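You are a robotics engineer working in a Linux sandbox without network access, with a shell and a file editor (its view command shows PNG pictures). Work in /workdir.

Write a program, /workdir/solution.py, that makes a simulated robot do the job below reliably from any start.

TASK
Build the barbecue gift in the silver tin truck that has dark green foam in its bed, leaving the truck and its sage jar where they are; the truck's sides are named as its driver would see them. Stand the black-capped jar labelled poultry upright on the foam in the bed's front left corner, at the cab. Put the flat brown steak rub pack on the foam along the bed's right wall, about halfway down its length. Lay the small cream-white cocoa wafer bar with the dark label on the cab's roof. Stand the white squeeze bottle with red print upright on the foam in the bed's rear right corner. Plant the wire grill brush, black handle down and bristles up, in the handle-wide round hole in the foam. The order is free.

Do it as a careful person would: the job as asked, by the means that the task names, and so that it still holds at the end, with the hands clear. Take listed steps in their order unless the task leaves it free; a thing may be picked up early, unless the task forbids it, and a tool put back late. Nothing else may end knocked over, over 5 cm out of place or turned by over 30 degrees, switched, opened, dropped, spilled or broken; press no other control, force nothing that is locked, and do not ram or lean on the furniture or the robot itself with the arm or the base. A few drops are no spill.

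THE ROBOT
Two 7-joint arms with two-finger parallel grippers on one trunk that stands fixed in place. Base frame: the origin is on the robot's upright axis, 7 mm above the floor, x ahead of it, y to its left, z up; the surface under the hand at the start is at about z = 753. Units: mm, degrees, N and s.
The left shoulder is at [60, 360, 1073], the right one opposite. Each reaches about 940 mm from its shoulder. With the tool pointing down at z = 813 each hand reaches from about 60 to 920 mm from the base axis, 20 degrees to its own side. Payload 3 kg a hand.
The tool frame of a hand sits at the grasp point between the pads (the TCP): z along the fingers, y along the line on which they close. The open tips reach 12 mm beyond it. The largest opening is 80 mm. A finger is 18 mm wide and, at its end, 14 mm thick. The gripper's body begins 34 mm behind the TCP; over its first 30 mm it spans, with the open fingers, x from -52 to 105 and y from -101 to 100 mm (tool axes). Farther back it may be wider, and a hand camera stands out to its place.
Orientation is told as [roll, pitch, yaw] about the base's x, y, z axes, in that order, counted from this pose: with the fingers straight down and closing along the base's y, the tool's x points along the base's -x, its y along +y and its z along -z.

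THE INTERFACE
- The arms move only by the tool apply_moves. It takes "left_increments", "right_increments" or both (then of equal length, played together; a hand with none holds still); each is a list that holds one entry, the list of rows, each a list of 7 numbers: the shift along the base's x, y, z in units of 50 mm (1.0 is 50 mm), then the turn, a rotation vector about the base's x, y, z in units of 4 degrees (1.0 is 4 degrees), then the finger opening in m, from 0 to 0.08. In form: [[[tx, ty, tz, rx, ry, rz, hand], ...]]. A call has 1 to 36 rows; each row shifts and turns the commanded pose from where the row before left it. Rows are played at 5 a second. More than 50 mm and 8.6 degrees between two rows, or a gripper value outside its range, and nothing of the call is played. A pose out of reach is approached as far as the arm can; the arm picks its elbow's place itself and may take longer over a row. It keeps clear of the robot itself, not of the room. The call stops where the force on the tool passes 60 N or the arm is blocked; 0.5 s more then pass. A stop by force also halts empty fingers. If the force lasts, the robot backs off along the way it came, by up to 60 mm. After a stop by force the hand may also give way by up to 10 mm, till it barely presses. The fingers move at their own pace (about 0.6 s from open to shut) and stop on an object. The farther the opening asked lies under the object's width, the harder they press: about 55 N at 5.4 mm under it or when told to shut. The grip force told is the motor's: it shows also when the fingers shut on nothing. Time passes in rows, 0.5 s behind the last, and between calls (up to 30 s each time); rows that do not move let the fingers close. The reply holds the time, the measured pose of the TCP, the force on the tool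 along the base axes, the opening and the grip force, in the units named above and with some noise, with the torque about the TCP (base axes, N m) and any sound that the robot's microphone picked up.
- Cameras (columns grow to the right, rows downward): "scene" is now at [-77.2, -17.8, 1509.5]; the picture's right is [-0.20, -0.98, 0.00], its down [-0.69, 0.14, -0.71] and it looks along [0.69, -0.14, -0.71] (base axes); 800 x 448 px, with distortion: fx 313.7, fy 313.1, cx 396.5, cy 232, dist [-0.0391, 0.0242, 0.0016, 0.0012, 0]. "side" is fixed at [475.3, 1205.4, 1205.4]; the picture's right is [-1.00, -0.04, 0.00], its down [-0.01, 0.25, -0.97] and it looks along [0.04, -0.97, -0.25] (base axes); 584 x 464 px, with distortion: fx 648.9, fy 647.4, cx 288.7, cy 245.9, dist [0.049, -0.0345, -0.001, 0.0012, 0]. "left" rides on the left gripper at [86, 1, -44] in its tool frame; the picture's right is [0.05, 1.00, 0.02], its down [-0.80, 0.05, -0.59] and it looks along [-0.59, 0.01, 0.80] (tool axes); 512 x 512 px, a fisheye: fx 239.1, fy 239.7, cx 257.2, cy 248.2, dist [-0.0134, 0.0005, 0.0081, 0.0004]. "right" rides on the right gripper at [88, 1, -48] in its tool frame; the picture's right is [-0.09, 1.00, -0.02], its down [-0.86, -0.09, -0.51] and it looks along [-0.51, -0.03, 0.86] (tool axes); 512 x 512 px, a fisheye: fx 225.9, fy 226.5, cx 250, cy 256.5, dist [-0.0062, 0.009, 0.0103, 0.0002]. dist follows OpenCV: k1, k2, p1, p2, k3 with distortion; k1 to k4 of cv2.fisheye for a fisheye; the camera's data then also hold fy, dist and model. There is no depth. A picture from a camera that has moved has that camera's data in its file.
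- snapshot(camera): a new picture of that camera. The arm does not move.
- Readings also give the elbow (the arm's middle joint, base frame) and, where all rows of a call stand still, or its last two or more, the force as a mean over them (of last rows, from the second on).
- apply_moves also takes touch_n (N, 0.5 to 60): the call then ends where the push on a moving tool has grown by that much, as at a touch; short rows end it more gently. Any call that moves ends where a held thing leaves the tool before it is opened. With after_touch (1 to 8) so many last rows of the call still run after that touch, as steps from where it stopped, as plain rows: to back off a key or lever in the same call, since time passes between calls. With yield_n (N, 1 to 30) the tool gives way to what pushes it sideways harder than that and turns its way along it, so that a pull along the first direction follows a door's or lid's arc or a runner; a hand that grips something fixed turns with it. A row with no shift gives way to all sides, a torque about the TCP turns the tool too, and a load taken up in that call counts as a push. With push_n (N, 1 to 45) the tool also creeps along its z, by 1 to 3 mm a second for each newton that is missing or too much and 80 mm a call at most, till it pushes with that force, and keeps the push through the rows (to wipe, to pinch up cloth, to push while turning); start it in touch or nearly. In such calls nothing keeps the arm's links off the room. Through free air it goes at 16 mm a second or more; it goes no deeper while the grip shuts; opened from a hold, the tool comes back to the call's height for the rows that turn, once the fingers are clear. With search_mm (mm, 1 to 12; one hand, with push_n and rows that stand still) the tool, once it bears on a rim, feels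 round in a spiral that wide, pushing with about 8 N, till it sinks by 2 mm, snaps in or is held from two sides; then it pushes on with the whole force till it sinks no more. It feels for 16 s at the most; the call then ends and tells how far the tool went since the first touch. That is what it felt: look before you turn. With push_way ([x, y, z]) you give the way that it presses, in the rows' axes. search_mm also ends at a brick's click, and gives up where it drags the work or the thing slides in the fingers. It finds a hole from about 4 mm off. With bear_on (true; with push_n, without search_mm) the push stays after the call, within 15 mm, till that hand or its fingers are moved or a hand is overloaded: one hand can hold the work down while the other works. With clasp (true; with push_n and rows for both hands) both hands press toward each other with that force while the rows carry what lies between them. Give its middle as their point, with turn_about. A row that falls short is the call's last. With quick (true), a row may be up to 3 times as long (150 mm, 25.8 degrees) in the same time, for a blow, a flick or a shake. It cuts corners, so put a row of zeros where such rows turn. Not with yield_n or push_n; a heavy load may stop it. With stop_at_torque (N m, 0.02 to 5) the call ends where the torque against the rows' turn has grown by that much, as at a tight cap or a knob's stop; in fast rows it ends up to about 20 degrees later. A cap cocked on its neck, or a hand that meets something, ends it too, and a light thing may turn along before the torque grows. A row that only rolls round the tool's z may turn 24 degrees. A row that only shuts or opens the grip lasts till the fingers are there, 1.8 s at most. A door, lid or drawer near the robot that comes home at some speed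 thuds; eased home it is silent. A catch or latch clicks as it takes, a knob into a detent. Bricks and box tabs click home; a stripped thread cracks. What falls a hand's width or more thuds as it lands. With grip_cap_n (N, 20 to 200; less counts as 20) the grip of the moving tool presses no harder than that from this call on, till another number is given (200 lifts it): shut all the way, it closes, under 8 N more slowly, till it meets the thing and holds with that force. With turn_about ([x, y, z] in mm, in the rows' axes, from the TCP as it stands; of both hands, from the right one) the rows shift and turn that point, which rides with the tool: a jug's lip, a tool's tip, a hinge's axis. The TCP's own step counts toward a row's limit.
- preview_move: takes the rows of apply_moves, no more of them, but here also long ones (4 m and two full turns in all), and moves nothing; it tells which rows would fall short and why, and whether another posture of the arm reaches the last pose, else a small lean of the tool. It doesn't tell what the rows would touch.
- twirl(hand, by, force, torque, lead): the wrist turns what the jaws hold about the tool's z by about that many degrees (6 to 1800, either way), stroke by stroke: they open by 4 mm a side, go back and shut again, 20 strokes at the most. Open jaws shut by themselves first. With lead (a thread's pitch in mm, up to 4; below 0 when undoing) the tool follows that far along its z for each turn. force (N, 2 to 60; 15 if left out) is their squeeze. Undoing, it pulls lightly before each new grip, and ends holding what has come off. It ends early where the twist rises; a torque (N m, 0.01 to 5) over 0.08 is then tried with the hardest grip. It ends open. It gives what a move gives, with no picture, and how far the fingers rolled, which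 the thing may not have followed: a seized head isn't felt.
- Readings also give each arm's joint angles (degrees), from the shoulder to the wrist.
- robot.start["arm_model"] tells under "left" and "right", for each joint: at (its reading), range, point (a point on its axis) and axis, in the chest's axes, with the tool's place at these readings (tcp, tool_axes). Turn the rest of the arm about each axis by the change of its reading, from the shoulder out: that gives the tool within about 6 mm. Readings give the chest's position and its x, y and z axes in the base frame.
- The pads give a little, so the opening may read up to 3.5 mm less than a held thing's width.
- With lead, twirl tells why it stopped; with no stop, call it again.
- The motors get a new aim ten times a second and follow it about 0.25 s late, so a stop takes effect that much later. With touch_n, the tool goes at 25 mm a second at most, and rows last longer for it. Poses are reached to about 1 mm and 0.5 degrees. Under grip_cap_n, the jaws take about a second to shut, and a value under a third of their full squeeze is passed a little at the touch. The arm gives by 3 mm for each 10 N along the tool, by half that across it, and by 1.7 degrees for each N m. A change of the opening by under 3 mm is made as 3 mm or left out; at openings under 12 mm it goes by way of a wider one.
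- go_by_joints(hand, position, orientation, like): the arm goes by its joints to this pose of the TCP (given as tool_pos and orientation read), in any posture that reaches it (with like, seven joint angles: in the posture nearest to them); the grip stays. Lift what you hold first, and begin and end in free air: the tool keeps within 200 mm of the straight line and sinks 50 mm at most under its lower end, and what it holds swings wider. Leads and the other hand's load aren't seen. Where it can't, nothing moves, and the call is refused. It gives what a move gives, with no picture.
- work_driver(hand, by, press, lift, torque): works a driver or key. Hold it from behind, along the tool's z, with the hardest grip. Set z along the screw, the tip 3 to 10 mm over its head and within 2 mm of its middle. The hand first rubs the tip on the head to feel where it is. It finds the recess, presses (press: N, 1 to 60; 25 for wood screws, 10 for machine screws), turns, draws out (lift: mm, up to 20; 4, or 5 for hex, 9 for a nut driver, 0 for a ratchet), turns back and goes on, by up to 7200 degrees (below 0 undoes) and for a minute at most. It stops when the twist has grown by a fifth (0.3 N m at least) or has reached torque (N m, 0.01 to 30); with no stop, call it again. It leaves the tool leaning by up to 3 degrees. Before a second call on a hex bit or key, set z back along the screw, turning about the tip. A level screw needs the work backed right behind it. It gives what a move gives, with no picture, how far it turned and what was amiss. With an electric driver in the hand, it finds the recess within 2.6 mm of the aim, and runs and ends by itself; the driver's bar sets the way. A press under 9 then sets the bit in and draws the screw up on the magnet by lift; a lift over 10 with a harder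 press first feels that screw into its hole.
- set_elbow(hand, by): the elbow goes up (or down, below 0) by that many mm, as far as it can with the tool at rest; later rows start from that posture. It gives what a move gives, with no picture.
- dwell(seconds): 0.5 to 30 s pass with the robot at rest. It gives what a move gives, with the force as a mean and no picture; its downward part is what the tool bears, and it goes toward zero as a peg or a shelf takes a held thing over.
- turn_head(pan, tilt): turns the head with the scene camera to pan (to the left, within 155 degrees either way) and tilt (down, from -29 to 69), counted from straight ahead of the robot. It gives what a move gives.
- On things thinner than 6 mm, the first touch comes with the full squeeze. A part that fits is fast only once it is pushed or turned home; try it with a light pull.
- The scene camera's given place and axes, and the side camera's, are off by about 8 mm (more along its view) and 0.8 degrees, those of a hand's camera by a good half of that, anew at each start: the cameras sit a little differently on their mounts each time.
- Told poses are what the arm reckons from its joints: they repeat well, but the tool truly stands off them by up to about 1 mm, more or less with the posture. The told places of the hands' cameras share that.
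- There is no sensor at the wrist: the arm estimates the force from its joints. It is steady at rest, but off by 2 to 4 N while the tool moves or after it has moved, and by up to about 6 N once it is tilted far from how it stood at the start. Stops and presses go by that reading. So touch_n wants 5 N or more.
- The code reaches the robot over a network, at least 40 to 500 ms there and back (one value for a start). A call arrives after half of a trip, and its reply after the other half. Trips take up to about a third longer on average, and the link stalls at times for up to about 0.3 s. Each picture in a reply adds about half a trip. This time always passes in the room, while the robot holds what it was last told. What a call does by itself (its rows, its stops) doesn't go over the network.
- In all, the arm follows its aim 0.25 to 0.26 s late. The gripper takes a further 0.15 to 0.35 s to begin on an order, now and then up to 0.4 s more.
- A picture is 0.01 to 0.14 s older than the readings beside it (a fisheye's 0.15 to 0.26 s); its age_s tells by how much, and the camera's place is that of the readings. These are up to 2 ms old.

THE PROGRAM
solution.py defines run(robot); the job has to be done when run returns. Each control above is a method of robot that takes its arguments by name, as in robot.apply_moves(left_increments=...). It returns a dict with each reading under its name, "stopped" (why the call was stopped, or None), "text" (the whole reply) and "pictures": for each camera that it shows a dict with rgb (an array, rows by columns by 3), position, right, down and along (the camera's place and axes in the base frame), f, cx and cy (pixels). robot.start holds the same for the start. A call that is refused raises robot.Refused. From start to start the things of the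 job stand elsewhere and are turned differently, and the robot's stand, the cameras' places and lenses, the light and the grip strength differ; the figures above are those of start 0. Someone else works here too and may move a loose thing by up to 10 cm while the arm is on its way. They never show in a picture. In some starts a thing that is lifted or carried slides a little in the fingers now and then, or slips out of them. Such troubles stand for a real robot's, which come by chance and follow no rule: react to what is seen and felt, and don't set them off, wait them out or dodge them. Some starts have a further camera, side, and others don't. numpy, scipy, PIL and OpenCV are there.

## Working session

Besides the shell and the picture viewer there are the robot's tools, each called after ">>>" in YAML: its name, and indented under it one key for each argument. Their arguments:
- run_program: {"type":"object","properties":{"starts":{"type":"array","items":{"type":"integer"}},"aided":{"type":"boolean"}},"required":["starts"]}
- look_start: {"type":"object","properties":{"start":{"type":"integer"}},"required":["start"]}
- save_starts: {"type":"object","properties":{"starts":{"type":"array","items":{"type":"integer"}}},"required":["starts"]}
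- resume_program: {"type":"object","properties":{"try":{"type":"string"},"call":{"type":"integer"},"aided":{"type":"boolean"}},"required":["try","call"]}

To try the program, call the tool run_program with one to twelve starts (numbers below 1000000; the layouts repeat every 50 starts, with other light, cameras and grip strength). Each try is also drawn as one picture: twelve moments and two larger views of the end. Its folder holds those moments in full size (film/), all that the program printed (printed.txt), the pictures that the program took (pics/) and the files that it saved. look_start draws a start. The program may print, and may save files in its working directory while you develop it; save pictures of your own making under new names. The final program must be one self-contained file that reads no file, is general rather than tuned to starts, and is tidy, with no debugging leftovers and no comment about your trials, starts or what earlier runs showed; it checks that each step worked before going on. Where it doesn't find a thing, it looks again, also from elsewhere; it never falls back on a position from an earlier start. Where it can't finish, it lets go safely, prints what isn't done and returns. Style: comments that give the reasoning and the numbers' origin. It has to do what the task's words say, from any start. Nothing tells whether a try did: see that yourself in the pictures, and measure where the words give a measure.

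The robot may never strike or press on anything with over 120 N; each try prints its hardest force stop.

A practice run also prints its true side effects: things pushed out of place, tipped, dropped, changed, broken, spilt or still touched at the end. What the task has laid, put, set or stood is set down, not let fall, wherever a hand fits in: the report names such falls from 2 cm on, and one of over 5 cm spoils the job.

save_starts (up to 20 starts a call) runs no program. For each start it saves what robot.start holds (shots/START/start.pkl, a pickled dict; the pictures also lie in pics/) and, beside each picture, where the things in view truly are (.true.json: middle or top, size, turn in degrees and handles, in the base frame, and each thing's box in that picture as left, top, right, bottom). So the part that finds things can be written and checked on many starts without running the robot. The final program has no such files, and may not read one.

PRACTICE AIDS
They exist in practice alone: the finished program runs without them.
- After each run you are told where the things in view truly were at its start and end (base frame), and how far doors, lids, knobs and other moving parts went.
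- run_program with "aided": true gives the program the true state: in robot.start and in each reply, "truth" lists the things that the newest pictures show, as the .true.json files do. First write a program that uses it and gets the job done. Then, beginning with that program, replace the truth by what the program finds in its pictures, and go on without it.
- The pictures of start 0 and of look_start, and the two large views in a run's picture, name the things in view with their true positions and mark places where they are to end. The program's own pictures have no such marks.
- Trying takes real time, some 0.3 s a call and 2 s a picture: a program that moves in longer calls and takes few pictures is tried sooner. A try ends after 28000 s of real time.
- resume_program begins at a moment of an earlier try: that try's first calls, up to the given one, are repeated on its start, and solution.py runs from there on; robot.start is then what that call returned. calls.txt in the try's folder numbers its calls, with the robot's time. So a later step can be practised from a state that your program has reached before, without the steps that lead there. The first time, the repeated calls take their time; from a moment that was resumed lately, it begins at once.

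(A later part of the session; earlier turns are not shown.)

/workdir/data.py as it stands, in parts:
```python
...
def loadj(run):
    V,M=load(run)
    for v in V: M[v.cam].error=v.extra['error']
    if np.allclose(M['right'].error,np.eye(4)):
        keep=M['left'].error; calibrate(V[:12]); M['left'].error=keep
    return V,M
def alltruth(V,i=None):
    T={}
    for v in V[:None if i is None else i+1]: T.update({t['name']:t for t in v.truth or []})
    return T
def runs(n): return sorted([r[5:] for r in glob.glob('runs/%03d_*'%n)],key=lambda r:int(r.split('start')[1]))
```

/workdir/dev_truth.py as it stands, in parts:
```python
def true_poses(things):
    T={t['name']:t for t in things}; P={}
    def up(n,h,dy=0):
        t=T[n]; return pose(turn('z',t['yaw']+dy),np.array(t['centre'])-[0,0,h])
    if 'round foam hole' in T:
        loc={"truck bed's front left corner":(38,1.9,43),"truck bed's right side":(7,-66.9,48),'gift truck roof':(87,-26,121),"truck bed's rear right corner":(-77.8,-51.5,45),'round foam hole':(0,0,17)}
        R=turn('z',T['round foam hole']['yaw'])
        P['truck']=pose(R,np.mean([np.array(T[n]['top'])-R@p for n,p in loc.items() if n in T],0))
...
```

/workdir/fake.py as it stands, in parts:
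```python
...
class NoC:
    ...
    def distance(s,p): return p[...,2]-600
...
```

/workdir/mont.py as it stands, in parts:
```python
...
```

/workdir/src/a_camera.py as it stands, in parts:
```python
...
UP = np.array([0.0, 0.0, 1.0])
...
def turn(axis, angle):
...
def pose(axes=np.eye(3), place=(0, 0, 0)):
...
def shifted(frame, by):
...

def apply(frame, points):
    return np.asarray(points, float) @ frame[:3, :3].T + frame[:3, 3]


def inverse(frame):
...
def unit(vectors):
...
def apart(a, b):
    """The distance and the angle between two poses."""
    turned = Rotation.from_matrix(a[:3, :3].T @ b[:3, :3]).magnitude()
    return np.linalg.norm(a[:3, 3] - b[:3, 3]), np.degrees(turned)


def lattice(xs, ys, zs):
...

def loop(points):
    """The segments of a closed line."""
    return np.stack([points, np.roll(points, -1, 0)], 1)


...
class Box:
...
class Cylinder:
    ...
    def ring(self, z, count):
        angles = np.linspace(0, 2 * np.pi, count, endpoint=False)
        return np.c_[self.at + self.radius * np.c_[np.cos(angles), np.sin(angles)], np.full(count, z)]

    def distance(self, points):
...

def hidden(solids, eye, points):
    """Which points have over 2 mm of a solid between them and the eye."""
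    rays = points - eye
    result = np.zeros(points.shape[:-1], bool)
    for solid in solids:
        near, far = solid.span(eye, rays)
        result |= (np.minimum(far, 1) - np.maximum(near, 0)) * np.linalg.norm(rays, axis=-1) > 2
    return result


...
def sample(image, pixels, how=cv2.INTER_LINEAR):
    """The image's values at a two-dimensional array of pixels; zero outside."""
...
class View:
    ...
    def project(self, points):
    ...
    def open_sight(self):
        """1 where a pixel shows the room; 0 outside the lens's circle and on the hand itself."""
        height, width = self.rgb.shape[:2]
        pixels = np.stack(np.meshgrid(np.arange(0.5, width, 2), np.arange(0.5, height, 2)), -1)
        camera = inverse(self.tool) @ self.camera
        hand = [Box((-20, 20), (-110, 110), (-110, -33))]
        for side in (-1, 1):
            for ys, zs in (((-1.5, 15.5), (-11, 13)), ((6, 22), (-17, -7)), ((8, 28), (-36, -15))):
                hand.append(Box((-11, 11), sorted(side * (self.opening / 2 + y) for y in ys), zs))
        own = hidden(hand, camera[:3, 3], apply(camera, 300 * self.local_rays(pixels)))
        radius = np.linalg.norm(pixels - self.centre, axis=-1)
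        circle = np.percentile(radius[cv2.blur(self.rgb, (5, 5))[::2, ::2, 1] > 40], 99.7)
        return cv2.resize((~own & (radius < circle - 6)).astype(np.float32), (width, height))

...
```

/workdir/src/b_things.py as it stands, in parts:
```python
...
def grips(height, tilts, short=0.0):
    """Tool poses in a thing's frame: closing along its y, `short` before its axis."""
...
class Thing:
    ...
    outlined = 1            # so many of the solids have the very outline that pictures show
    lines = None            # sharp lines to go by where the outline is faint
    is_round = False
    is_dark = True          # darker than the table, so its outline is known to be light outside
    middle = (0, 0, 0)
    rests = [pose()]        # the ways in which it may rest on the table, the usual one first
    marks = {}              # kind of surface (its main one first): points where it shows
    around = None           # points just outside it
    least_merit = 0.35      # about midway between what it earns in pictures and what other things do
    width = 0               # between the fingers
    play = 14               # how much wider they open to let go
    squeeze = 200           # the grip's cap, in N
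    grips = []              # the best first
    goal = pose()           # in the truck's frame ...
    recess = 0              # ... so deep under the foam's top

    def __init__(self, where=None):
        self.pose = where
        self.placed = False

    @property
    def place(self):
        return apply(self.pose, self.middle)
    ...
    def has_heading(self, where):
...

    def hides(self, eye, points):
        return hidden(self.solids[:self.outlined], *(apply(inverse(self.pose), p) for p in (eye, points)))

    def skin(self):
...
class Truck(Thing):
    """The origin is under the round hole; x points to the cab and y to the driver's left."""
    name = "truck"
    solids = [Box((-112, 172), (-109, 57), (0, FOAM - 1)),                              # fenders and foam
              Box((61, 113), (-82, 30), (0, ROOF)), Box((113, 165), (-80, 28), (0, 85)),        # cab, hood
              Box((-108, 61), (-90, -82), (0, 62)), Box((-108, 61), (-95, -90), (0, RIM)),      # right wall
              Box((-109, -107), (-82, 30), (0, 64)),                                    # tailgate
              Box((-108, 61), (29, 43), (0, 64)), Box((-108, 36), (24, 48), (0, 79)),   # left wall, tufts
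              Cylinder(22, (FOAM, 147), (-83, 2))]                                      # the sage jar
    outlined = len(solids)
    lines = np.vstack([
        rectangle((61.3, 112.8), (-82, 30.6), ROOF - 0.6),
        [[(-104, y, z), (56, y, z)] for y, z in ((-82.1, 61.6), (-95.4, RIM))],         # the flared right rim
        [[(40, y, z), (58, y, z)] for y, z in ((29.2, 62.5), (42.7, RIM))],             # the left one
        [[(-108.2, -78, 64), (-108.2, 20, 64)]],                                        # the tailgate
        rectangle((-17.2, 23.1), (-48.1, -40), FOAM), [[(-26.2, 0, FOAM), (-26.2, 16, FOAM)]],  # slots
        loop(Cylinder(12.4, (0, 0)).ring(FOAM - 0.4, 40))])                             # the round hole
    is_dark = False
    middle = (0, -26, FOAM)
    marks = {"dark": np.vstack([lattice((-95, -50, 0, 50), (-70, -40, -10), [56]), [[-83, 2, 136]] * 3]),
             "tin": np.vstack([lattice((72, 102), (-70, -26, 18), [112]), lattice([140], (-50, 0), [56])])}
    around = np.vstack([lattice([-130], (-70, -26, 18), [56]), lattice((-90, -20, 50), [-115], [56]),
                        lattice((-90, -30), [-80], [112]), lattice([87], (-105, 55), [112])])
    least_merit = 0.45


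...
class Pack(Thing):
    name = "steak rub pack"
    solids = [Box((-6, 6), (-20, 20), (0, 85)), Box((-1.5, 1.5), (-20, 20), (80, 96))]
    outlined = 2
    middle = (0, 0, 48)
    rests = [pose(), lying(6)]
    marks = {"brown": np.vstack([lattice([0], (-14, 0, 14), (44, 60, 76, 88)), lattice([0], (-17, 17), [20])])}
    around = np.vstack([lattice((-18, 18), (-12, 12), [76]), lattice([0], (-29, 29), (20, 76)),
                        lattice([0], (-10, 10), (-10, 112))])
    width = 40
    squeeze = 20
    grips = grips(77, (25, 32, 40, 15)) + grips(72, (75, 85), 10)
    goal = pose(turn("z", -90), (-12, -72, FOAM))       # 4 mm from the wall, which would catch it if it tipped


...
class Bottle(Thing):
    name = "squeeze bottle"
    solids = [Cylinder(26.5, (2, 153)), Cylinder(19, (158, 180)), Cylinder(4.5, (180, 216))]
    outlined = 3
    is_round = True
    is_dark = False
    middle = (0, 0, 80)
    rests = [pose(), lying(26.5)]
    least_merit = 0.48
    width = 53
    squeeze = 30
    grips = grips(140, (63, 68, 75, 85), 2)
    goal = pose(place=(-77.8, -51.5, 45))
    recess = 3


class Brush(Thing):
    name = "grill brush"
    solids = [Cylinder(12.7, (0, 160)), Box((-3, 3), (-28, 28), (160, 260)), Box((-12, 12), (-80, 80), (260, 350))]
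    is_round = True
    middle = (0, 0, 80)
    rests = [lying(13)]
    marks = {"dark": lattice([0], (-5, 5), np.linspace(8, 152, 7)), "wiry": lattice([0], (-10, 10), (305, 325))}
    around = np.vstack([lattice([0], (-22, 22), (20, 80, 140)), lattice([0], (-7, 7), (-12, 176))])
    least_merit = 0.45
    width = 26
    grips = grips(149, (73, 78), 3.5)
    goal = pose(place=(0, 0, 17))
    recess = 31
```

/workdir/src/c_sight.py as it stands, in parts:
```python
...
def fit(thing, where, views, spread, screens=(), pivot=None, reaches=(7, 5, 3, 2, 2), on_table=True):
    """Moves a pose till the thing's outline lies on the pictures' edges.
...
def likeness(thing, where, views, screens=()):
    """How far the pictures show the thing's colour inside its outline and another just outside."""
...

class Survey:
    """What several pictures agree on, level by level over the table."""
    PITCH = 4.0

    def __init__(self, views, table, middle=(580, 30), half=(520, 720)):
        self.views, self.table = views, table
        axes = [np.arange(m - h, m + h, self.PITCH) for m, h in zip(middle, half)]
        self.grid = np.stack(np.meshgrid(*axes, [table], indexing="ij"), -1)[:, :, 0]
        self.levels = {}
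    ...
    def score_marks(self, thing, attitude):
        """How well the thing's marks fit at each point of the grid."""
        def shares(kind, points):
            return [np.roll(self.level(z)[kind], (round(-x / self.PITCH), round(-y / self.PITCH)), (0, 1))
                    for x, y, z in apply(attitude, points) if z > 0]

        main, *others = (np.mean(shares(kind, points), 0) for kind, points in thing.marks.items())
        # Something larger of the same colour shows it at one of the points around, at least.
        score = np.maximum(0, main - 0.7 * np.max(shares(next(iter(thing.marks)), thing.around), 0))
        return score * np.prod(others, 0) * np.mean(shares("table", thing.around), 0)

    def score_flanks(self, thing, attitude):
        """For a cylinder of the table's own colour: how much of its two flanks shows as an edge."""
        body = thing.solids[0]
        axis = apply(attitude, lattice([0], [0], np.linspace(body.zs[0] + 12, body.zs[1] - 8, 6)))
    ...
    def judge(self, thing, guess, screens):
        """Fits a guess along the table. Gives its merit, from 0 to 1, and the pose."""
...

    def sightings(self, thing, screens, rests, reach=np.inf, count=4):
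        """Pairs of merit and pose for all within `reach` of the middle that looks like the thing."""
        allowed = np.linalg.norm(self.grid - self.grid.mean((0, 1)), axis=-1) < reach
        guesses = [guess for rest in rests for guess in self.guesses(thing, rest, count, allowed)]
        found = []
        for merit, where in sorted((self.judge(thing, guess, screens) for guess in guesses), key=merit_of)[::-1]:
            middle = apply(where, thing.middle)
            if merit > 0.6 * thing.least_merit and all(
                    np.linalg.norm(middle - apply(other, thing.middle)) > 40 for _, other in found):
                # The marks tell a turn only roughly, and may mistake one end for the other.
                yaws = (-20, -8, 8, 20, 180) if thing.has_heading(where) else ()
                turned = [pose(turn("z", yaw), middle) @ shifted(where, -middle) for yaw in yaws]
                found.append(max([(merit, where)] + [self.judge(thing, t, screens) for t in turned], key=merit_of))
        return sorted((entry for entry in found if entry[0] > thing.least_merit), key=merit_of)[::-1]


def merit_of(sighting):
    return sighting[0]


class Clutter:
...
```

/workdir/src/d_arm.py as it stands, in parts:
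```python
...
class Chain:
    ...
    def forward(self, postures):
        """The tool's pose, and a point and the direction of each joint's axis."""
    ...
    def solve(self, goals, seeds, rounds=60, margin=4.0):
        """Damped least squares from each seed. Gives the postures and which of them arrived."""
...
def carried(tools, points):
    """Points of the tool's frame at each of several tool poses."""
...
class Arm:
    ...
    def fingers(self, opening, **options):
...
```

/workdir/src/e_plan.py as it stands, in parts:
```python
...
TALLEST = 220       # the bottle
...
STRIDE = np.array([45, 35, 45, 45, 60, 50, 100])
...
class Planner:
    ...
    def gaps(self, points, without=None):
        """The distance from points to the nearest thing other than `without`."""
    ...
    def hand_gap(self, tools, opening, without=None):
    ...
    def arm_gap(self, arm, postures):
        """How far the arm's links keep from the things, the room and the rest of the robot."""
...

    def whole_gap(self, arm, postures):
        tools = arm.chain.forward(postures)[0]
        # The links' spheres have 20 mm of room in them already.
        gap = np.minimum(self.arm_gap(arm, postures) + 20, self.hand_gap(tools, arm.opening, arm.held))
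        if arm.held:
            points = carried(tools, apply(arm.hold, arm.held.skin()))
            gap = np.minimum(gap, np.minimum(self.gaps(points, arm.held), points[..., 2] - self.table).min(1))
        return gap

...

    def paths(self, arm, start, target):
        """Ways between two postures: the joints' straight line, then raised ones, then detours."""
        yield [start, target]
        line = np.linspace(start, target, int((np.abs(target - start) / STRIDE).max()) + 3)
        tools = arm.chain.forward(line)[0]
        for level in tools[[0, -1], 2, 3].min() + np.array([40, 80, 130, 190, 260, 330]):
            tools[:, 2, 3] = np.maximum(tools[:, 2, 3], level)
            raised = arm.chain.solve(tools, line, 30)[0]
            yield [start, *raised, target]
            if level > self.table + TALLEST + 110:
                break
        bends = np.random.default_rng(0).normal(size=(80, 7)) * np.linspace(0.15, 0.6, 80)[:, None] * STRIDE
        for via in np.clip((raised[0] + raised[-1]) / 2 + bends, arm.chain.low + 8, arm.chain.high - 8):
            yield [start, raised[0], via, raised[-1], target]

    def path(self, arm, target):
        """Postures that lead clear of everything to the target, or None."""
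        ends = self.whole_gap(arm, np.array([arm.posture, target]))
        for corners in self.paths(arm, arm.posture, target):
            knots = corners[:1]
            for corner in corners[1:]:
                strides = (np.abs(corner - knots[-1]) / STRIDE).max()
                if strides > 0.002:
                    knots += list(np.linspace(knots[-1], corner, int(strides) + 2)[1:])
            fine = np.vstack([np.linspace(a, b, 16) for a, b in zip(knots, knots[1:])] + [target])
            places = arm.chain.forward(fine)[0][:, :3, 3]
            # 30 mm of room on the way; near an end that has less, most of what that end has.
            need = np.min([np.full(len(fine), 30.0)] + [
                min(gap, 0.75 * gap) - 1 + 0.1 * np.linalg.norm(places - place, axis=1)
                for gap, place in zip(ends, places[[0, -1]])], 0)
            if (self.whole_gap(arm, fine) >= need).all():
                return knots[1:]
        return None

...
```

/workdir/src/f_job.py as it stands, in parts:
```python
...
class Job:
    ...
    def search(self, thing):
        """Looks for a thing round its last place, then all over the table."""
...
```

View /workdir/v/a.png

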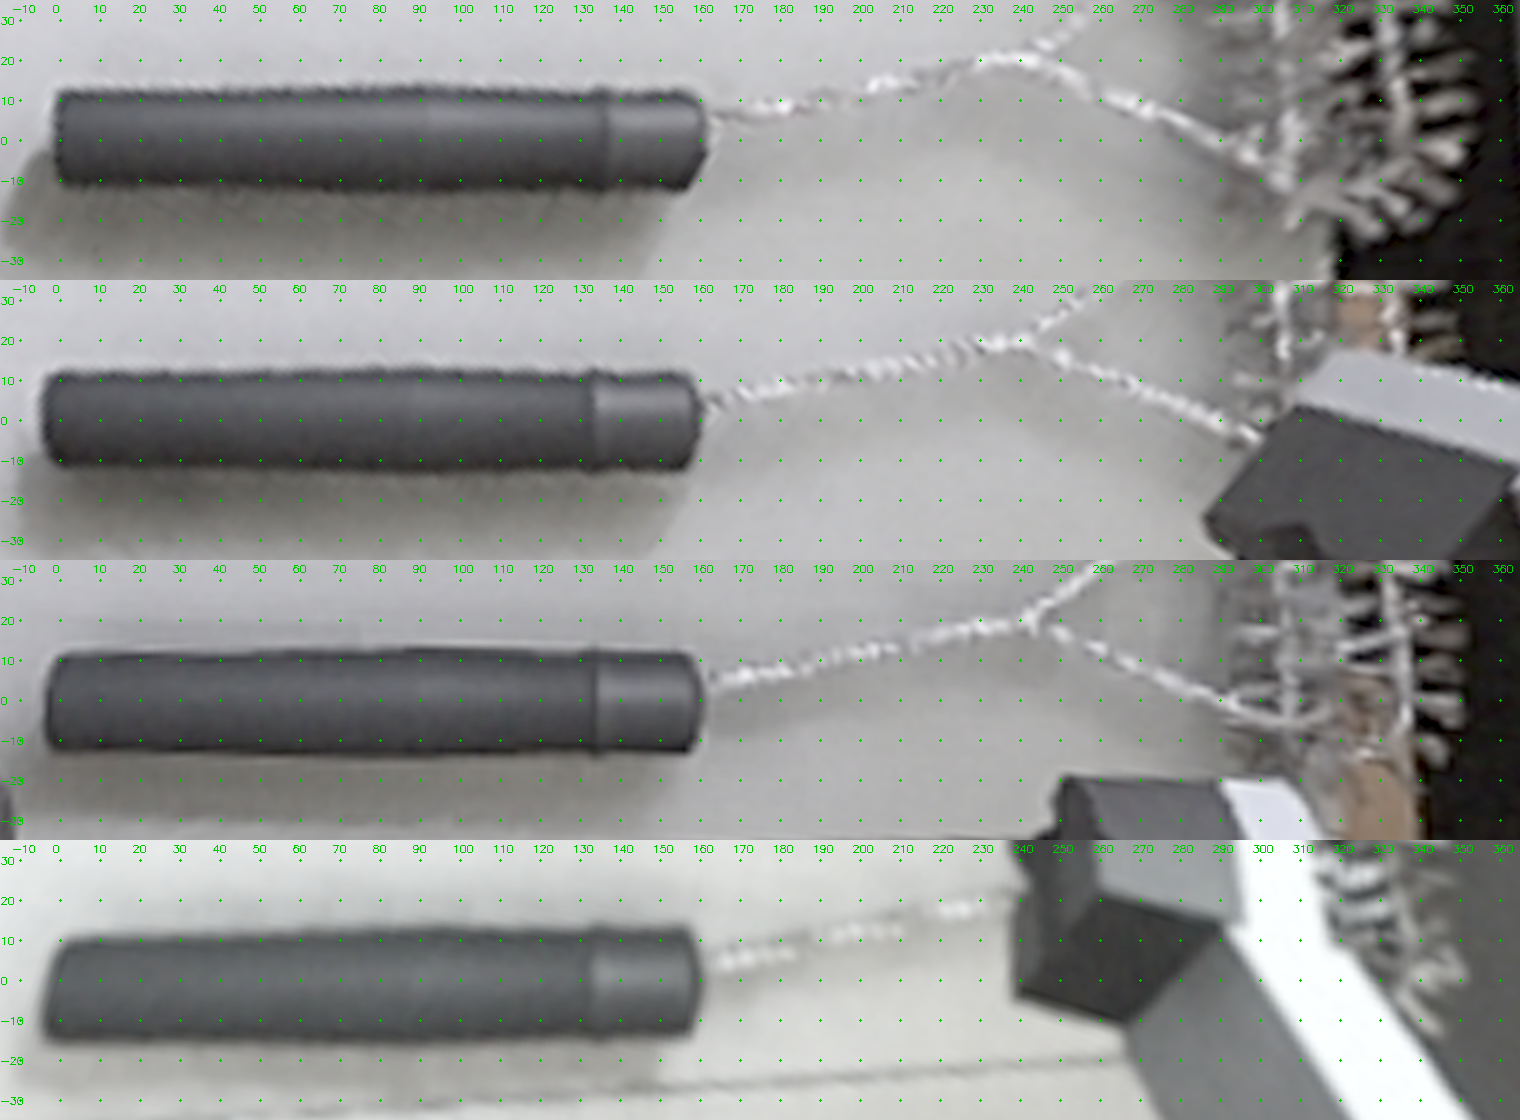

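```bash
cd /workdir && cp -r src v/src_010 && python3 - <<'E'
import re
def sub(f,a,b):
    s=open(f).read(); assert s.count(a)==1,(f,a,s.count(a)); open(f,'w').write(s.replace(a,b))
A,B,C='src/a_camera.py','src/b_things.py','src/c_sight.py'
sub(A,'''def hidden(solids''','''class Barrel(Cylinder):
    """A cylinder whose outline follows a bulging profile of radii and heights."""

    def __init__(self, *profile):
        super().__init__(max(profile)[0], (profile[0][1], profile[-1][1]))
        self.corners = np.vstack([circle(radius, z, 48) for radius, z in profile])


def hidden(solids''')
sub(A,'''        angles = np.linspace(0, 2 * np.pi, count, endpoint=False)
        return np.c_[self.at + self.radius * np.c_[np.cos(angles), np.sin(angles)], np.full(count, z)]
''','''        return circle(self.radius, z, count) + [*self.at, 0]
''')
sub(A,'''def loop(points)''','''def circle(radius, z, count):
    angles = np.linspace(0, 2 * np.pi, count, endpoint=False)
    return np.c_[radius * np.cos(angles), radius * np.sin(angles), np.full(count, z)]


def loop(points)''')
sub(A,'''        circle = np.percentile(radius[cv2.blur(self.rgb, (5, 5))[::2, ::2, 1] > 40], 99.7)
        return cv2.resize((~own & (radius < circle - 6))''','''        rim = np.percentile(radius[cv2.blur(self.rgb, (5, 5))[::2, ::2, 1] > 40], 99.7)
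        return cv2.resize((~own & (radius < rim - 6))''')
sub(A,'''def apply(frame''','''def turned(frame, about, yaw):
    return pose(turn("z", yaw), about) @ shifted(frame, -about)


def apply(frame''')
sub(A,'''    turned = Rotation.from_matrix(a[:3, :3].T @ b[:3, :3]).magnitude()
    return np.linalg.norm(a[:3, 3] - b[:3, 3]), np.degrees(turned)''','''    angle = Rotation.from_matrix(a[:3, :3].T @ b[:3, :3]).magnitude()
    return np.linalg.norm(a[:3, 3] - b[:3, 3]), np.degrees(angle)''')
s=open(B).read(); s=re.sub(r'Cylinder\(([\d.]+), \(0, 0\)\)\.ring\(',r'circle(\1, ',s); open(B,'w').write(s)
sub(B,'''    least_merit = 0.35 ''','''    rough = None            # lines, one of which runs over a pattern that the thing's other end lacks
    least_merit = 0.35 ''')
sub(B,'''lattice((-18, 18), (-12, 12), [76])''','''lattice((-18, 18), (-9, 9), [76])''')
sub(B,'''    width = 40
''','''    rough = [[(x, -14, z), (x, 14, z)] for x, z in ((-3, 3), (-3, 4.5))]       # speckles; the seal is plain
    width = 40
''')
sub(B,'''grips(72, (75, 85), 10)''','''grips(76, (52, 62, 75, 88), 11)''')
sub(B,'''grips(140, (63, 68, 75, 85), 2)''','''grips(140, (78, 86, 72), 2)       # with less tilt the camera would come to the nozzle''')
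sub(B,'''    solids = [Cylinder(12.7, (0, 160)), Box((-3, 3), (-28, 28), (160, 260)), Box((-12, 12), (-80, 80), (260, 350))]
''','''    solids = [Barrel((11.3, 0), (13, 88), (11.8, 134)), Barrel((12.6, 134), (12, 156), (8, 159)),
              Box((-3, 3), (-28, 28), (160, 260)), Box((-12, 12), (-80, 80), (260, 350))]
    outlined = 2
''')
sub(B,'''    least_merit = 0.45
    width = 26''','''    rough = [[(0, 6 * side, 170), (0, 18.5 * side, 232)] for side in (-1, 1)]      # the twisted stem
    least_merit = 0.45
    width = 26''')
sub(C,'''class Survey:''','''def roughness(thing, where, views):
    """How much the brightness flickers along the roughest of the thing's rough lines."""
    points = apply(where, [np.linspace(start, end, 40) for start, end in thing.rough])
    flicker, count = 0, 1e-9
    for view in views:
        pixels = view.project(points)
        grey = sample(view.shades, pixels).mean(2)
        shown = ndimage.minimum_filter1d(sample(view.open_sight, pixels), 9) / ((points - view.eye) ** 2).sum(2)
        flicker += (np.minimum(np.abs(grey - ndimage.gaussian_filter1d(grey, 3)), 0.03) * shown).sum(1)
        count += shown.sum(1)
    return (flicker / count).max()


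class Survey:''')
sub(C,'''        main, *others = (np.mean(shares(kind, points), 0) for kind, points in thing.marks.items())
        # Something larger of the same colour shows it at one of the points around, at least.
        score = np.maximum(0, main - 0.7 * np.max(shares(next(iter(thing.marks)), thing.around), 0))
        return score * np.prod(others, 0) * np.mean(shares("table", thing.around), 0)
''','''        main, *others = (np.mean(shares(kind, points), 0) for kind, points in thing.marks.items())
        around = thing.around
        if attitude[2, 2] < 0.9:        # a point just over a lying thing has it behind in every picture
            around = around[np.abs((around - thing.middle) @ attitude[2, :3]) < 10]
        # Something larger of the same colour shows it at one of the points around, at least.
        score = np.maximum(0, main - 0.7 * np.max(shares(next(iter(thing.marks)), around), 0))
        return score * np.prod(others, 0) * np.mean(shares("table", around), 0)
''')
sub(C,'''                turned = [pose(turn("z", yaw), middle) @ shifted(where, -middle) for yaw in yaws]
                found.append(max([(merit, where)] + [self.judge(thing, t, screens) for t in turned], key=merit_of))
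''','''                trials = [self.judge(thing, turned(where, middle, yaw), screens) for yaw in yaws]
                merit, where = max([(merit, where)] + trials, key=merit_of)
                if thing.rough and where[2, 2] < 0.9:
                    reverse = self.judge(thing, turned(where, apply(where, thing.middle), 180), screens)[1]
                    where = max(where, reverse, key=lambda way: roughness(thing, way, self.views))
                found.append((merit, where))
''')
E
cat > t15.py <<'E'
from data import *
for r in runs(10):
    V,M=loadj(r)
    for name,cls,idx in [('grill brush',Brush,range(12))]+([('steak rub pack',Pack,[23,24,25]),('steak rub pack',Pack,range(26,33)),('grill brush',Brush,[23,24,25])] if r[-1] in '12' else []):
        T=alltruth(V,idx[-1]); P=true_poses(list(T.values())); vs=[V[i] for i in idx]; th=cls(); t0=time.time()
        S=Survey(vs,P['truck'][2,3]) if len(vs)>3 else Survey(vs,P['truck'][2,3],T[name]['centre'],(450,450))
        for m,w in S.sightings(th,[Truck(P['truck'])],th.rests):
            print(r,name,len(vs),round(m,2),apply(w,th.middle).round(),w[:3,2].round(2),'rough %.4f %.4f'%(roughness(th,w,vs),roughness(th,turned(w,apply(w,th.middle),180),vs)),T[name]['centre'],'%.1fs'%(time.time()-t0))
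E
python3 t15.py
```

```text
010_start0 grill brush 12 0.71 [532.  56. 766.] [-0.99 -0.11  0.  ] rough 0.0141 0.0055 [441.0, 19.0, 766.0] 3.5s
010_start1 grill brush 12 0.6 [434. -71. 778.] [-1.    0.08  0.  ] rough 0.0105 0.0072 [338.0, -89.0, 778.0] 3.3s
010_start1 steak rub pack 3 0.73 [ 265. -236.  771.] [0.26 0.97 0.  ] rough 0.0095 0.0036 [264.0, -237.0, 771.0] 1.5s
010_start1 steak rub pack 7 0.76 [ 266. -235.  771.] [0.29 0.96 0.  ] rough 0.0047 0.0027 [264.0, -237.0, 771.0] 2.5s
010_start1 grill brush 3 0.87 [434. -70. 778.] [-1.    0.07  0.  ] rough 0.0176 0.0086 [338.0, -89.0, 778.0] 1.0s
010_start2 grill brush 12 0.57 [474. -33. 768.] [-1.    0.08  0.  ] rough 0.0130 0.0104 [378.0, -52.0, 768.0] 3.3s
010_start2 steak rub pack 3 0.7 [ 524. -190.  761.] [ 0.98 -0.18  0.  ] rough 0.0144 0.0037 [523.0, -191.0, 762.0] 1.7s
010_start2 steak rub pack 3 0.39 [ 570. -198.  761.] [ 0.99 -0.17  0.  ] rough 0.0125 0.0006 [523.0, -191.0, 762.0] 1.7s
010_start2 steak rub pack 3 0.36 [ 522. -180.  803.] [0. 0. 1.] rough 0.0118 0.0125 [523.0, -191.0, 762.0] 1.7s
010_start2 steak rub pack 7 0.65 [ 525. -191.  761.] [ 0.99 -0.15  0.  ] rough 0.0062 0.0033 [523.0, -191.0, 762.0] 2.6s
010_start2 grill brush 3 0.74 [474. -32. 768.] [-1.    0.07  0.  ] rough 0.0171 0.0100 [378.0, -52.0, 768.0] 1.4s
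010_start3 grill brush 12 0.69 [471.  54. 771.] [-0.97 -0.25  0.  ] rough 0.0134 0.0103 [387.0, 5.0, 771.0] 3.4s
```

```bash
cd /workdir && cat > ed.py <<'E'
import re
A,B,C,D,E,F=['src/%s.py'%n for n in 'a_camera b_things c_sight d_arm e_plan f_job'.split()]
def sub(f,a,b):
    s=open(f).read(); assert s.count(a)==1,(f,a,s.count(a)); open(f,'w').write(s.replace(a,b))
def redef(f,name,text):
    """replace a def (any indent) up to the next line of the same or lower indent"""
    s=open(f).read(); ms=list(re.finditer(r'^( *)def %s\('%name,s,flags=re.M)); assert len(ms)==1,(name,len(ms)); m=ms[0]; n=len(m.group(1))
    e=re.compile(r'\n+(?= {0,%d}\S)'%n).search(s,m.end()); end=e.start() if e else len(s)-1
    open(f,'w').write(s[:m.start()]+text.strip('\n')+s[end:] if text else s[:m.start()]+s[e.end():])
E
python3 - <<'E'
from ed import *
redef(C,'roughness','''
def roughness(thing, where, views):
    """How much the brightness flickers all along one of the thing's rough lines."""
    points = apply(where, [np.linspace(start, end, 48) for start, end in thing.rough])
    flicker, count = 0, 1e-9
    for view in views:
        pixels = view.project(points)
        grey = sample(view.shades, pixels).mean(2)
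        shown = ndimage.minimum_filter1d(sample(view.open_sight, pixels), 9) / ((points - view.eye) ** 2).sum(2)
        flicker += np.minimum(np.abs(grey - ndimage.gaussian_filter1d(grey, 3)), 0.03) * shown
        count += shown
    return np.percentile(ndimage.uniform_filter1d(flicker / count, 5), 20, axis=1).max()
''')
E
cat > t16.py <<'E'
from data import *
for r in runs(8)+runs(9)+runs(10):
    V,M=loadj(r); vs=V[:12]; P=true_poses(list(alltruth(V,11).values())); th=Brush(); w=P['grill brush']; w=fit(th,w,vs,(5,5,0,0,0,5))[0]; u=turned(w,apply(w,th.middle),180)
    print(r,'%.4f %.4f'%(roughness(th,w,vs),roughness(th,u,vs)),[round(fit(th,x,vs,(5,5,0,0,0,5))[1],2) for x in (w,u)],(inverse(P['grill brush'])@w)[:3,3].round(1))
E
python3 t16.py; python3 t15.py | grep -v ' 12 '
```

```text
008_start7 0.0071 0.0011 [0.9, 0.86] [0.  0.9 0.6]
008_start19 0.0073 0.0024 [0.88, 0.82] [ 0.   0.7 -0.5]
009_start3 0.0083 0.0047 [0.95, 0.88] [0.  1.1 0.5]
009_start4 0.0075 0.0084 [0.94, 0.87] [0.  0.4 0.1]
009_start7 0.0085 0.0013 [0.89, 0.85] [ 0.  -0.1  0.7]
009_start8 0.0103 0.0011 [0.93, 0.88] [0.  2.  0.3]
010_start0 0.0094 0.0025 [0.9, 0.87] [ 0.  -2.2  0.5]
010_start1 0.0076 0.0017 [0.91, 0.87] [ 0.  -0.6  0. ]
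010_start2 0.0099 0.0034 [0.95, 0.9] [0.  0.9 0.1]
010_start3 0.0095 0.0046 [0.96, 0.91] [0.  0.8 0.3]
010_start1 steak rub pack 3 0.73 [ 265. -236.  771.] [0.26 0.97 0.  ] rough 0.0045 0.0019 [264.0, -237.0, 771.0] 1.5s
010_start1 steak rub pack 7 0.76 [ 266. -235.  771.] [0.29 0.96 0.  ] rough 0.0022 0.0015 [264.0, -237.0, 771.0] 2.5s
010_start1 grill brush 3 0.87 [434. -70. 778.] [-1.    0.07  0.  ] rough 0.0098 0.0012 [338.0, -89.0, 778.0] 1.0s
010_start2 steak rub pack 3 0.7 [ 524. -190.  761.] [ 0.98 -0.18  0.  ] rough 0.0099 0.0026 [523.0, -191.0, 762.0] 1.7s
010_start2 steak rub pack 3 0.39 [ 570. -198.  761.] [ 0.99 -0.17  0.  ] rough 0.0063 0.0004 [523.0, -191.0, 762.0] 1.7s
010_start2 steak rub pack 3 0.36 [ 522. -180.  803.] [0. 0. 1.] rough 0.0035 0.0066 [523.0, -191.0, 762.0] 1.7s
010_start2 steak rub pack 7 0.65 [ 525. -191.  761.] [ 0.99 -0.15  0.  ] rough 0.0037 0.0018 [523.0, -191.0, 762.0] 2.4s
010_start2 grill brush 3 0.74 [474. -32. 768.] [-1.    0.07  0.  ] rough 0.0120 0.0022 [378.0, -52.0, 768.0] 1.3s
```

```bash
cd /workdir && cat > t17.py <<'E'
from data import *
rng=np.random.default_rng(0); CL={t.name:t for t in (Bar,Pack,Jar,Bottle,Brush)}
for r in sum([runs(int(a)) for a in sys.argv[1:]],[]):
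    V,M=loadj(r)
    for i,v in enumerate(V[:60]):
        if v.tag.split()[0] not in('pick_up','read_label'): continue
        name=v.tag.split(' ',1)[1]; P=true_poses(list(alltruth(V,i).values())); th=CL[name](); w=P[name]; sp=(10,10,0,0,0,10*th.has_heading(w))
        f,e=fit(th,w,[v],sp); bad=[]
        for k in range(40):
            a=rng.uniform(0,6.28); d=rng.uniform(8,100) if k%2 else rng.uniform(6,30); g=shifted(w,d*np.array([np.cos(a),np.sin(a),0])); f2,e2=fit(th,g,[v],sp)
            if np.linalg.norm(apply(f2,th.middle)-apply(f,th.middle))>4: bad.append((round(e2,2),round(likeness(th,f2,[v]),2),round(np.linalg.norm(apply(f2,th.middle)-apply(f,th.middle)))))
        print(r[4:],i,name.split()[-1],'e %.2f l %.2f'%(e,likeness(th,f,[v])),(apply(f,th.middle)-apply(w,th.middle))[:2].round(1),'%.1f'%apart(f,w)[1],'| near',max(bad),'far',max(b for b in bad if b[2]>30))
E
python3 t17.py 10
```

```text
start0 12 bar e 0.95 l 0.95 [-0.2  0.4] 0.1 | near (0.72, 0.53, 7) far (0.44, 0.27, 39)
start0 13 bar e 0.76 l 1.00 [-0.4  0.3] 0.2 | near (0.6, 0.38, 7) far (0.31, 0.0, 94)
start0 20 pack e 0.65 l 0.68 [0.5 0.5] 0.5 | near (0.54, 0.52, 8) far (0.19, 0.07, 42)
start0 21 pack e 0.62 l 0.83 [0.4 1.1] 0.0 | near (0.39, 0.1, 16) far (0.35, 0.19, 108)
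start0 25 pack e 0.60 l 0.82 [0.3 1.2] 0.1 | near (0.54, 0.37, 4) far (0.21, 0.11, 36)
start0 26 pack e 0.77 l 0.81 [1.1 0.5] 0.3 | near (0.58, 0.65, 6) far (0.19, 0.25, 85)
start0 33 jar e 0.69 l 0.68 [2.8 2.6] 0.0 | near (0.45, 0.34, 23) far (0.27, 0.0, 97)
start0 34 jar e 0.56 l 1.00 [0.  0.3] 0.0 | near (0.35, 0.5, 9) far (0.24, 0.08, 55)
start0 35 jar e 0.49 l 0.99 [0.5 0.4] 0.0 | near (0.35, 1.0, 6) far (0.32, 0.16, 73)
start0 42 bottle e 0.65 l 1.00 [0.3 1.8] 0.0 | near (0.45, 1.0, 12) far (0.32, 1.0, 93)
start0 43 bottle e 0.59 l 1.00 [-0.1  0.8] 0.0 | near (0.4, 1.0, 18) far (0.38, 1.0, 44)
start0 50 brush e 0.83 l 0.65 [-0.5  2. ] 0.2 | near (0.7, 0.55, 10) far (0.33, 0.0, 65)
start0 51 brush e 0.69 l 0.88 [-1.3  2.1] 0.1 | near (0.68, 0.88, 5) far (0.33, 0.0, 89)
start1 12 bar e 0.81 l 0.99 [ 0.7 -0.2] 0.1 | near (0.68, 0.15, 14) far (0.46, 0.13, 46)
start1 13 bar e 0.72 l 1.00 [ 1.6 -0.2] 0.7 | near (0.65, 0.54, 7) far (0.48, 0.44, 36)
start1 20 pack e 0.88 l 0.88 [ 0.2 -0.7] 0.3 | near (0.6, 0.5, 11) far (0.46, 0.0, 101)
start1 21 pack e 0.65 l 0.87 [1.1 0.8] 3.4 | near (0.45, 0.31, 8) far (0.17, 0.0, 33)
start2 12 bar e 0.87 l 0.79 [0.7 1.3] 2.0 | near (0.86, 0.18, 11) far (0.54, 0.0, 75)
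start2 13 bar e 0.78 l 0.89 [0.6 1. ] 0.1 | near (0.74, 0.21, 10) far (0.5, 0.0, 95)
start2 20 pack e 0.48 l 0.88 [-0.9  0.2] 0.8 | near (0.6, 0.38, 7) far (0.11, 0.0, 96)
start2 21 pack e 0.69 l 0.77 [-2.3 -0.3] 0.1 | near (0.51, 0.52, 6) far (0.21, 0.0, 32)
start3 12 bar e 0.88 l 0.85 [-0.6  0. ] 0.1 | near (0.68, 0.31, 10) far (0.29, 0.0, 99)
start3 19 pack e 0.49 l 0.92 [ 0.7 -1.2] 0.2 | near (0.52, 0.26, 10) far (0.18, 0.03, 62)
start3 20 pack e 0.54 l 0.81 [ 0.6 -2.4] 4.0 | near (0.43, 0.33, 10) far (0.19, 0.0, 35)
start3 27 jar e 0.73 l 0.86 [-0.6  0. ] 0.0 | near (0.44, 0.25, 52) far (0.44, 0.25, 52)
start3 28 jar e 0.45 l 1.00 [-1.  -0.1] 0.0 | near (0.37, 0.56, 10) far (0.25, 0.0, 65)
start3 29 jar e 0.47 l 1.00 [-0.9  0.2] 0.0 | near (0.4, 0.7, 6) far (0.15, 0.02, 79)
start3 36 bottle e 0.66 l 1.00 [-0.3  0.4] 0.0 | near (0.46, 1.0, 6) far (0.33, 1.0, 36)
start3 37 bottle e 0.59 l 1.00 [-0.8 -0.3] 0.0 | near (0.33, 1.0, 22) far (0.27, 1.0, 71)
start3 44 brush e 0.92 l 0.41 [-1.6 -1.2] 0.3 | near (0.76, 0.41, 6) far (0.4, 0.45, 51)
start3 45 brush e 0.57 l 0.49 [ 2.7 -0.8] 0.5 | near (0.71, 0.5, 6) far (0.42, 0.31, 82)
```

```bash
cd /workdir && python3 - <<'E'
from ed import *
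redef(C,'judge','')
sub(C,'''class Survey:''','''def judge(thing, guess, views, screens):
    """Fits a guess along the table. Gives its merit, from 0 to 1, and the pose."""
    is_truck = isinstance(thing, Truck)     # it tells the table's height, and its ends swing far
    spread = 10, 10, 10 * (is_truck and len(views) > 3), 0, 0, 10 * thing.has_heading(guess)
    where, edged = fit(thing, guess, views, spread, screens, reaches=(12, 9) * is_truck + (7, 5, 3, 2, 2))
    inner = apply(where, np.vstack([thing.middle, *thing.marks.values()]))
    if any(other.contains(inner) for other in screens if not (other.placed or thing.placed)):
        return 0.0, where                   # two things can't be in one place
    return edged * np.sqrt(likeness(thing, where, views, screens)), where


def fit_in_hand(thing, hold, view):
    """How a thing sits in the fingers. It can only slide along the pads and turn between them.

    Gives the share of its outline that has an edge, and its pose in the tool's frame.
    """
    trials = []
    for tilt, drop in itertools.product(range(-16, 17, 2), (-9, -4.5, 0, 4.5)):
        guess = view.tool @ pose(turn("y", tilt)) @ hold @ pose(place=drop * UP)
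        where, edged = fit(thing, guess, [view], (2, 0.5, 2, 0.5, 2, 0.5), pivot=view.tool, reaches=(9, 5, 3, 2),
                           on_table=False)
        trials.append((edged - 0.004 * abs(tilt) - 0.004 * abs(drop), inverse(view.tool) @ where))
    return max(trials, key=merit_of)


class Survey:''')
redef(C,'sightings','''
    def sightings(self, thing, screens, rests, reach=np.inf, count=4):
        """Pairs of merit and pose for all within `reach` of the middle that looks like the thing."""
        def judged(guess, yaw=0):
            return judge(thing, turned(guess, apply(guess, thing.middle), yaw), self.views, screens)

        allowed = np.linalg.norm(self.grid - self.grid.mean((0, 1)), axis=-1) < reach
        guesses = [guess for rest in rests for guess in self.guesses(thing, rest, count, allowed)]
        found = []
        for best in sorted(map(judged, guesses), key=merit_of, reverse=True):
            if best[0] < 0.6 * thing.least_merit or any(
                    np.linalg.norm(apply(best[1] - other, thing.middle)) < 40 for _, other in found):
                continue
            if thing.has_heading(best[1]):      # the marks tell a turn only roughly ...
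                best = max([best] + [judged(best[1], yaw) for yaw in (-20, -8, 8, 20)], key=merit_of)
                best = max(best, judged(best[1], 180),      # ... and may mistake one end for the other
                           key=lambda way: way[0] ** 4 * roughness(thing, way[1], self.views))
            found.append(best)
        return sorted((entry for entry in found if entry[0] > thing.least_merit), key=merit_of, reverse=True)
''')
sub(C,'''    points = apply(where, [np.linspace(start, end, 48)''','''    if not thing.rough or where[2, 2] > 0.9:
        return 1.0
    points = apply(where, [np.linspace(start, end, 48)''')
sub(B,'''        self.placed = False
''','''        self.placed = False
        self.astray = False     # it may be anywhere near its pose
        self.false_alarms = 0   # how often it was missed and then found where it had been
''')
sub(B,'''    def hides(self''','''    def contains(self, points):
        local = apply(inverse(self.pose), points)
        return any(solid.distance(local).min() < -5 for solid in self.solids[:self.outlined])

    def hides(self''')
redef(E,'paths','''
    def paths(self, arm, start, target):
        """Ways between two postures: the joints' straight line, then raised and bent ones, then detours.

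        A load goes round what is in its way rather than over it, so that it would not fall far.
        """
        yield [start, target]
        shares = np.linspace(0, 1, max(5, int((np.abs(target - start) / STRIDE).max()) + 3))
        line = start + shares[:, None] * (target - start)
        tools = arm.chain.forward(line)[0]
        first, last = tools[[0, -1], :3, 3]
        aside = unit(np.cross(last - first, UP))
        bends = [(0, 0.5), *itertools.product((-60, 60, -120, 120, -190, 190, -270, 270), (0.25, 0.5, 0.75))]
        shapes = itertools.product((0, 25, 50, 85, 130, 190, 260, 330), bends if arm.held else bends[:1])
        for rise, (bend, peak) in sorted(shapes, key=lambda shape: shape[0] + abs(shape[1][0]) / 5):
            places = first + shares[:, None] * (last - first)
            places += np.interp(shares, [0, peak, 1], [0, bend, 0])[:, None] * aside
            level = min(min(first[2], last[2]) + rise, self.table + TALLEST + 180)
            places[:, 2] = np.maximum(places[:, 2], level)
            tools[:, :3, 3] = places
            if self.load_gap(arm, tools[1:-1]).min() > 10:
                line = arm.chain.solve(tools, start + shares[:, None] * (target - start), 30)[0]
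                yield [start, *line, target]
        swerves = np.random.default_rng(0).normal(size=(80, 7)) * np.linspace(0.15, 0.6, 80)[:, None] * STRIDE
        for via in np.clip((line[0] + line[-1]) / 2 + swerves, arm.chain.low + 8, arm.chain.high - 8):
            yield [start, line[0], via, line[-1], target]
''')
redef(E,'whole_gap','''
    def load_gap(self, arm, tools):
        """How far the hand and what it holds keep from the table and the other things."""
        gap = self.hand_gap(tools, arm.opening, arm.held)
        if arm.held:
            points = carried(tools, apply(arm.hold, arm.held.skin()))
            gap = np.minimum(gap, np.minimum(self.gaps(points, arm.held), points[..., 2] - self.table).min(1))
        return gap

    def whole_gap(self, arm, postures):
        # The links' spheres have 20 mm of room in them already.
        return np.minimum(self.arm_gap(arm, postures) + 20, self.load_gap(arm, arm.chain.forward(postures)[0]))
''')
sub(E,'''            if (self.whole_gap(arm, fine) >= need).all():''','''            if all((self.whole_gap(arm, fine[::step]) >= need[::step]).all() for step in (6, 1)):''')
sub(E,'strides > 0.002','strides > 0.005')
E
grep -n "def free_spots" -A12 src/e_plan.py
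```

```text
193:    def free_spots(self, thing, near):
194-        """Places on the bare table with room for a hand, at least 70 mm apart, the nearest first."""
195-        spots = self.clutter.ground[self.clutter.elbow_room > 45]
196-        spots = spots[np.min([other.distance(spots + 20 * UP) for other in self.known(thing)], 0) > 70]
197-        while len(spots):
198-            spot = spots[np.linalg.norm(spots - near, axis=1).argmin()]
199-            yield spot
200-            spots = spots[np.linalg.norm(spots - spot, axis=1) > 70]
```

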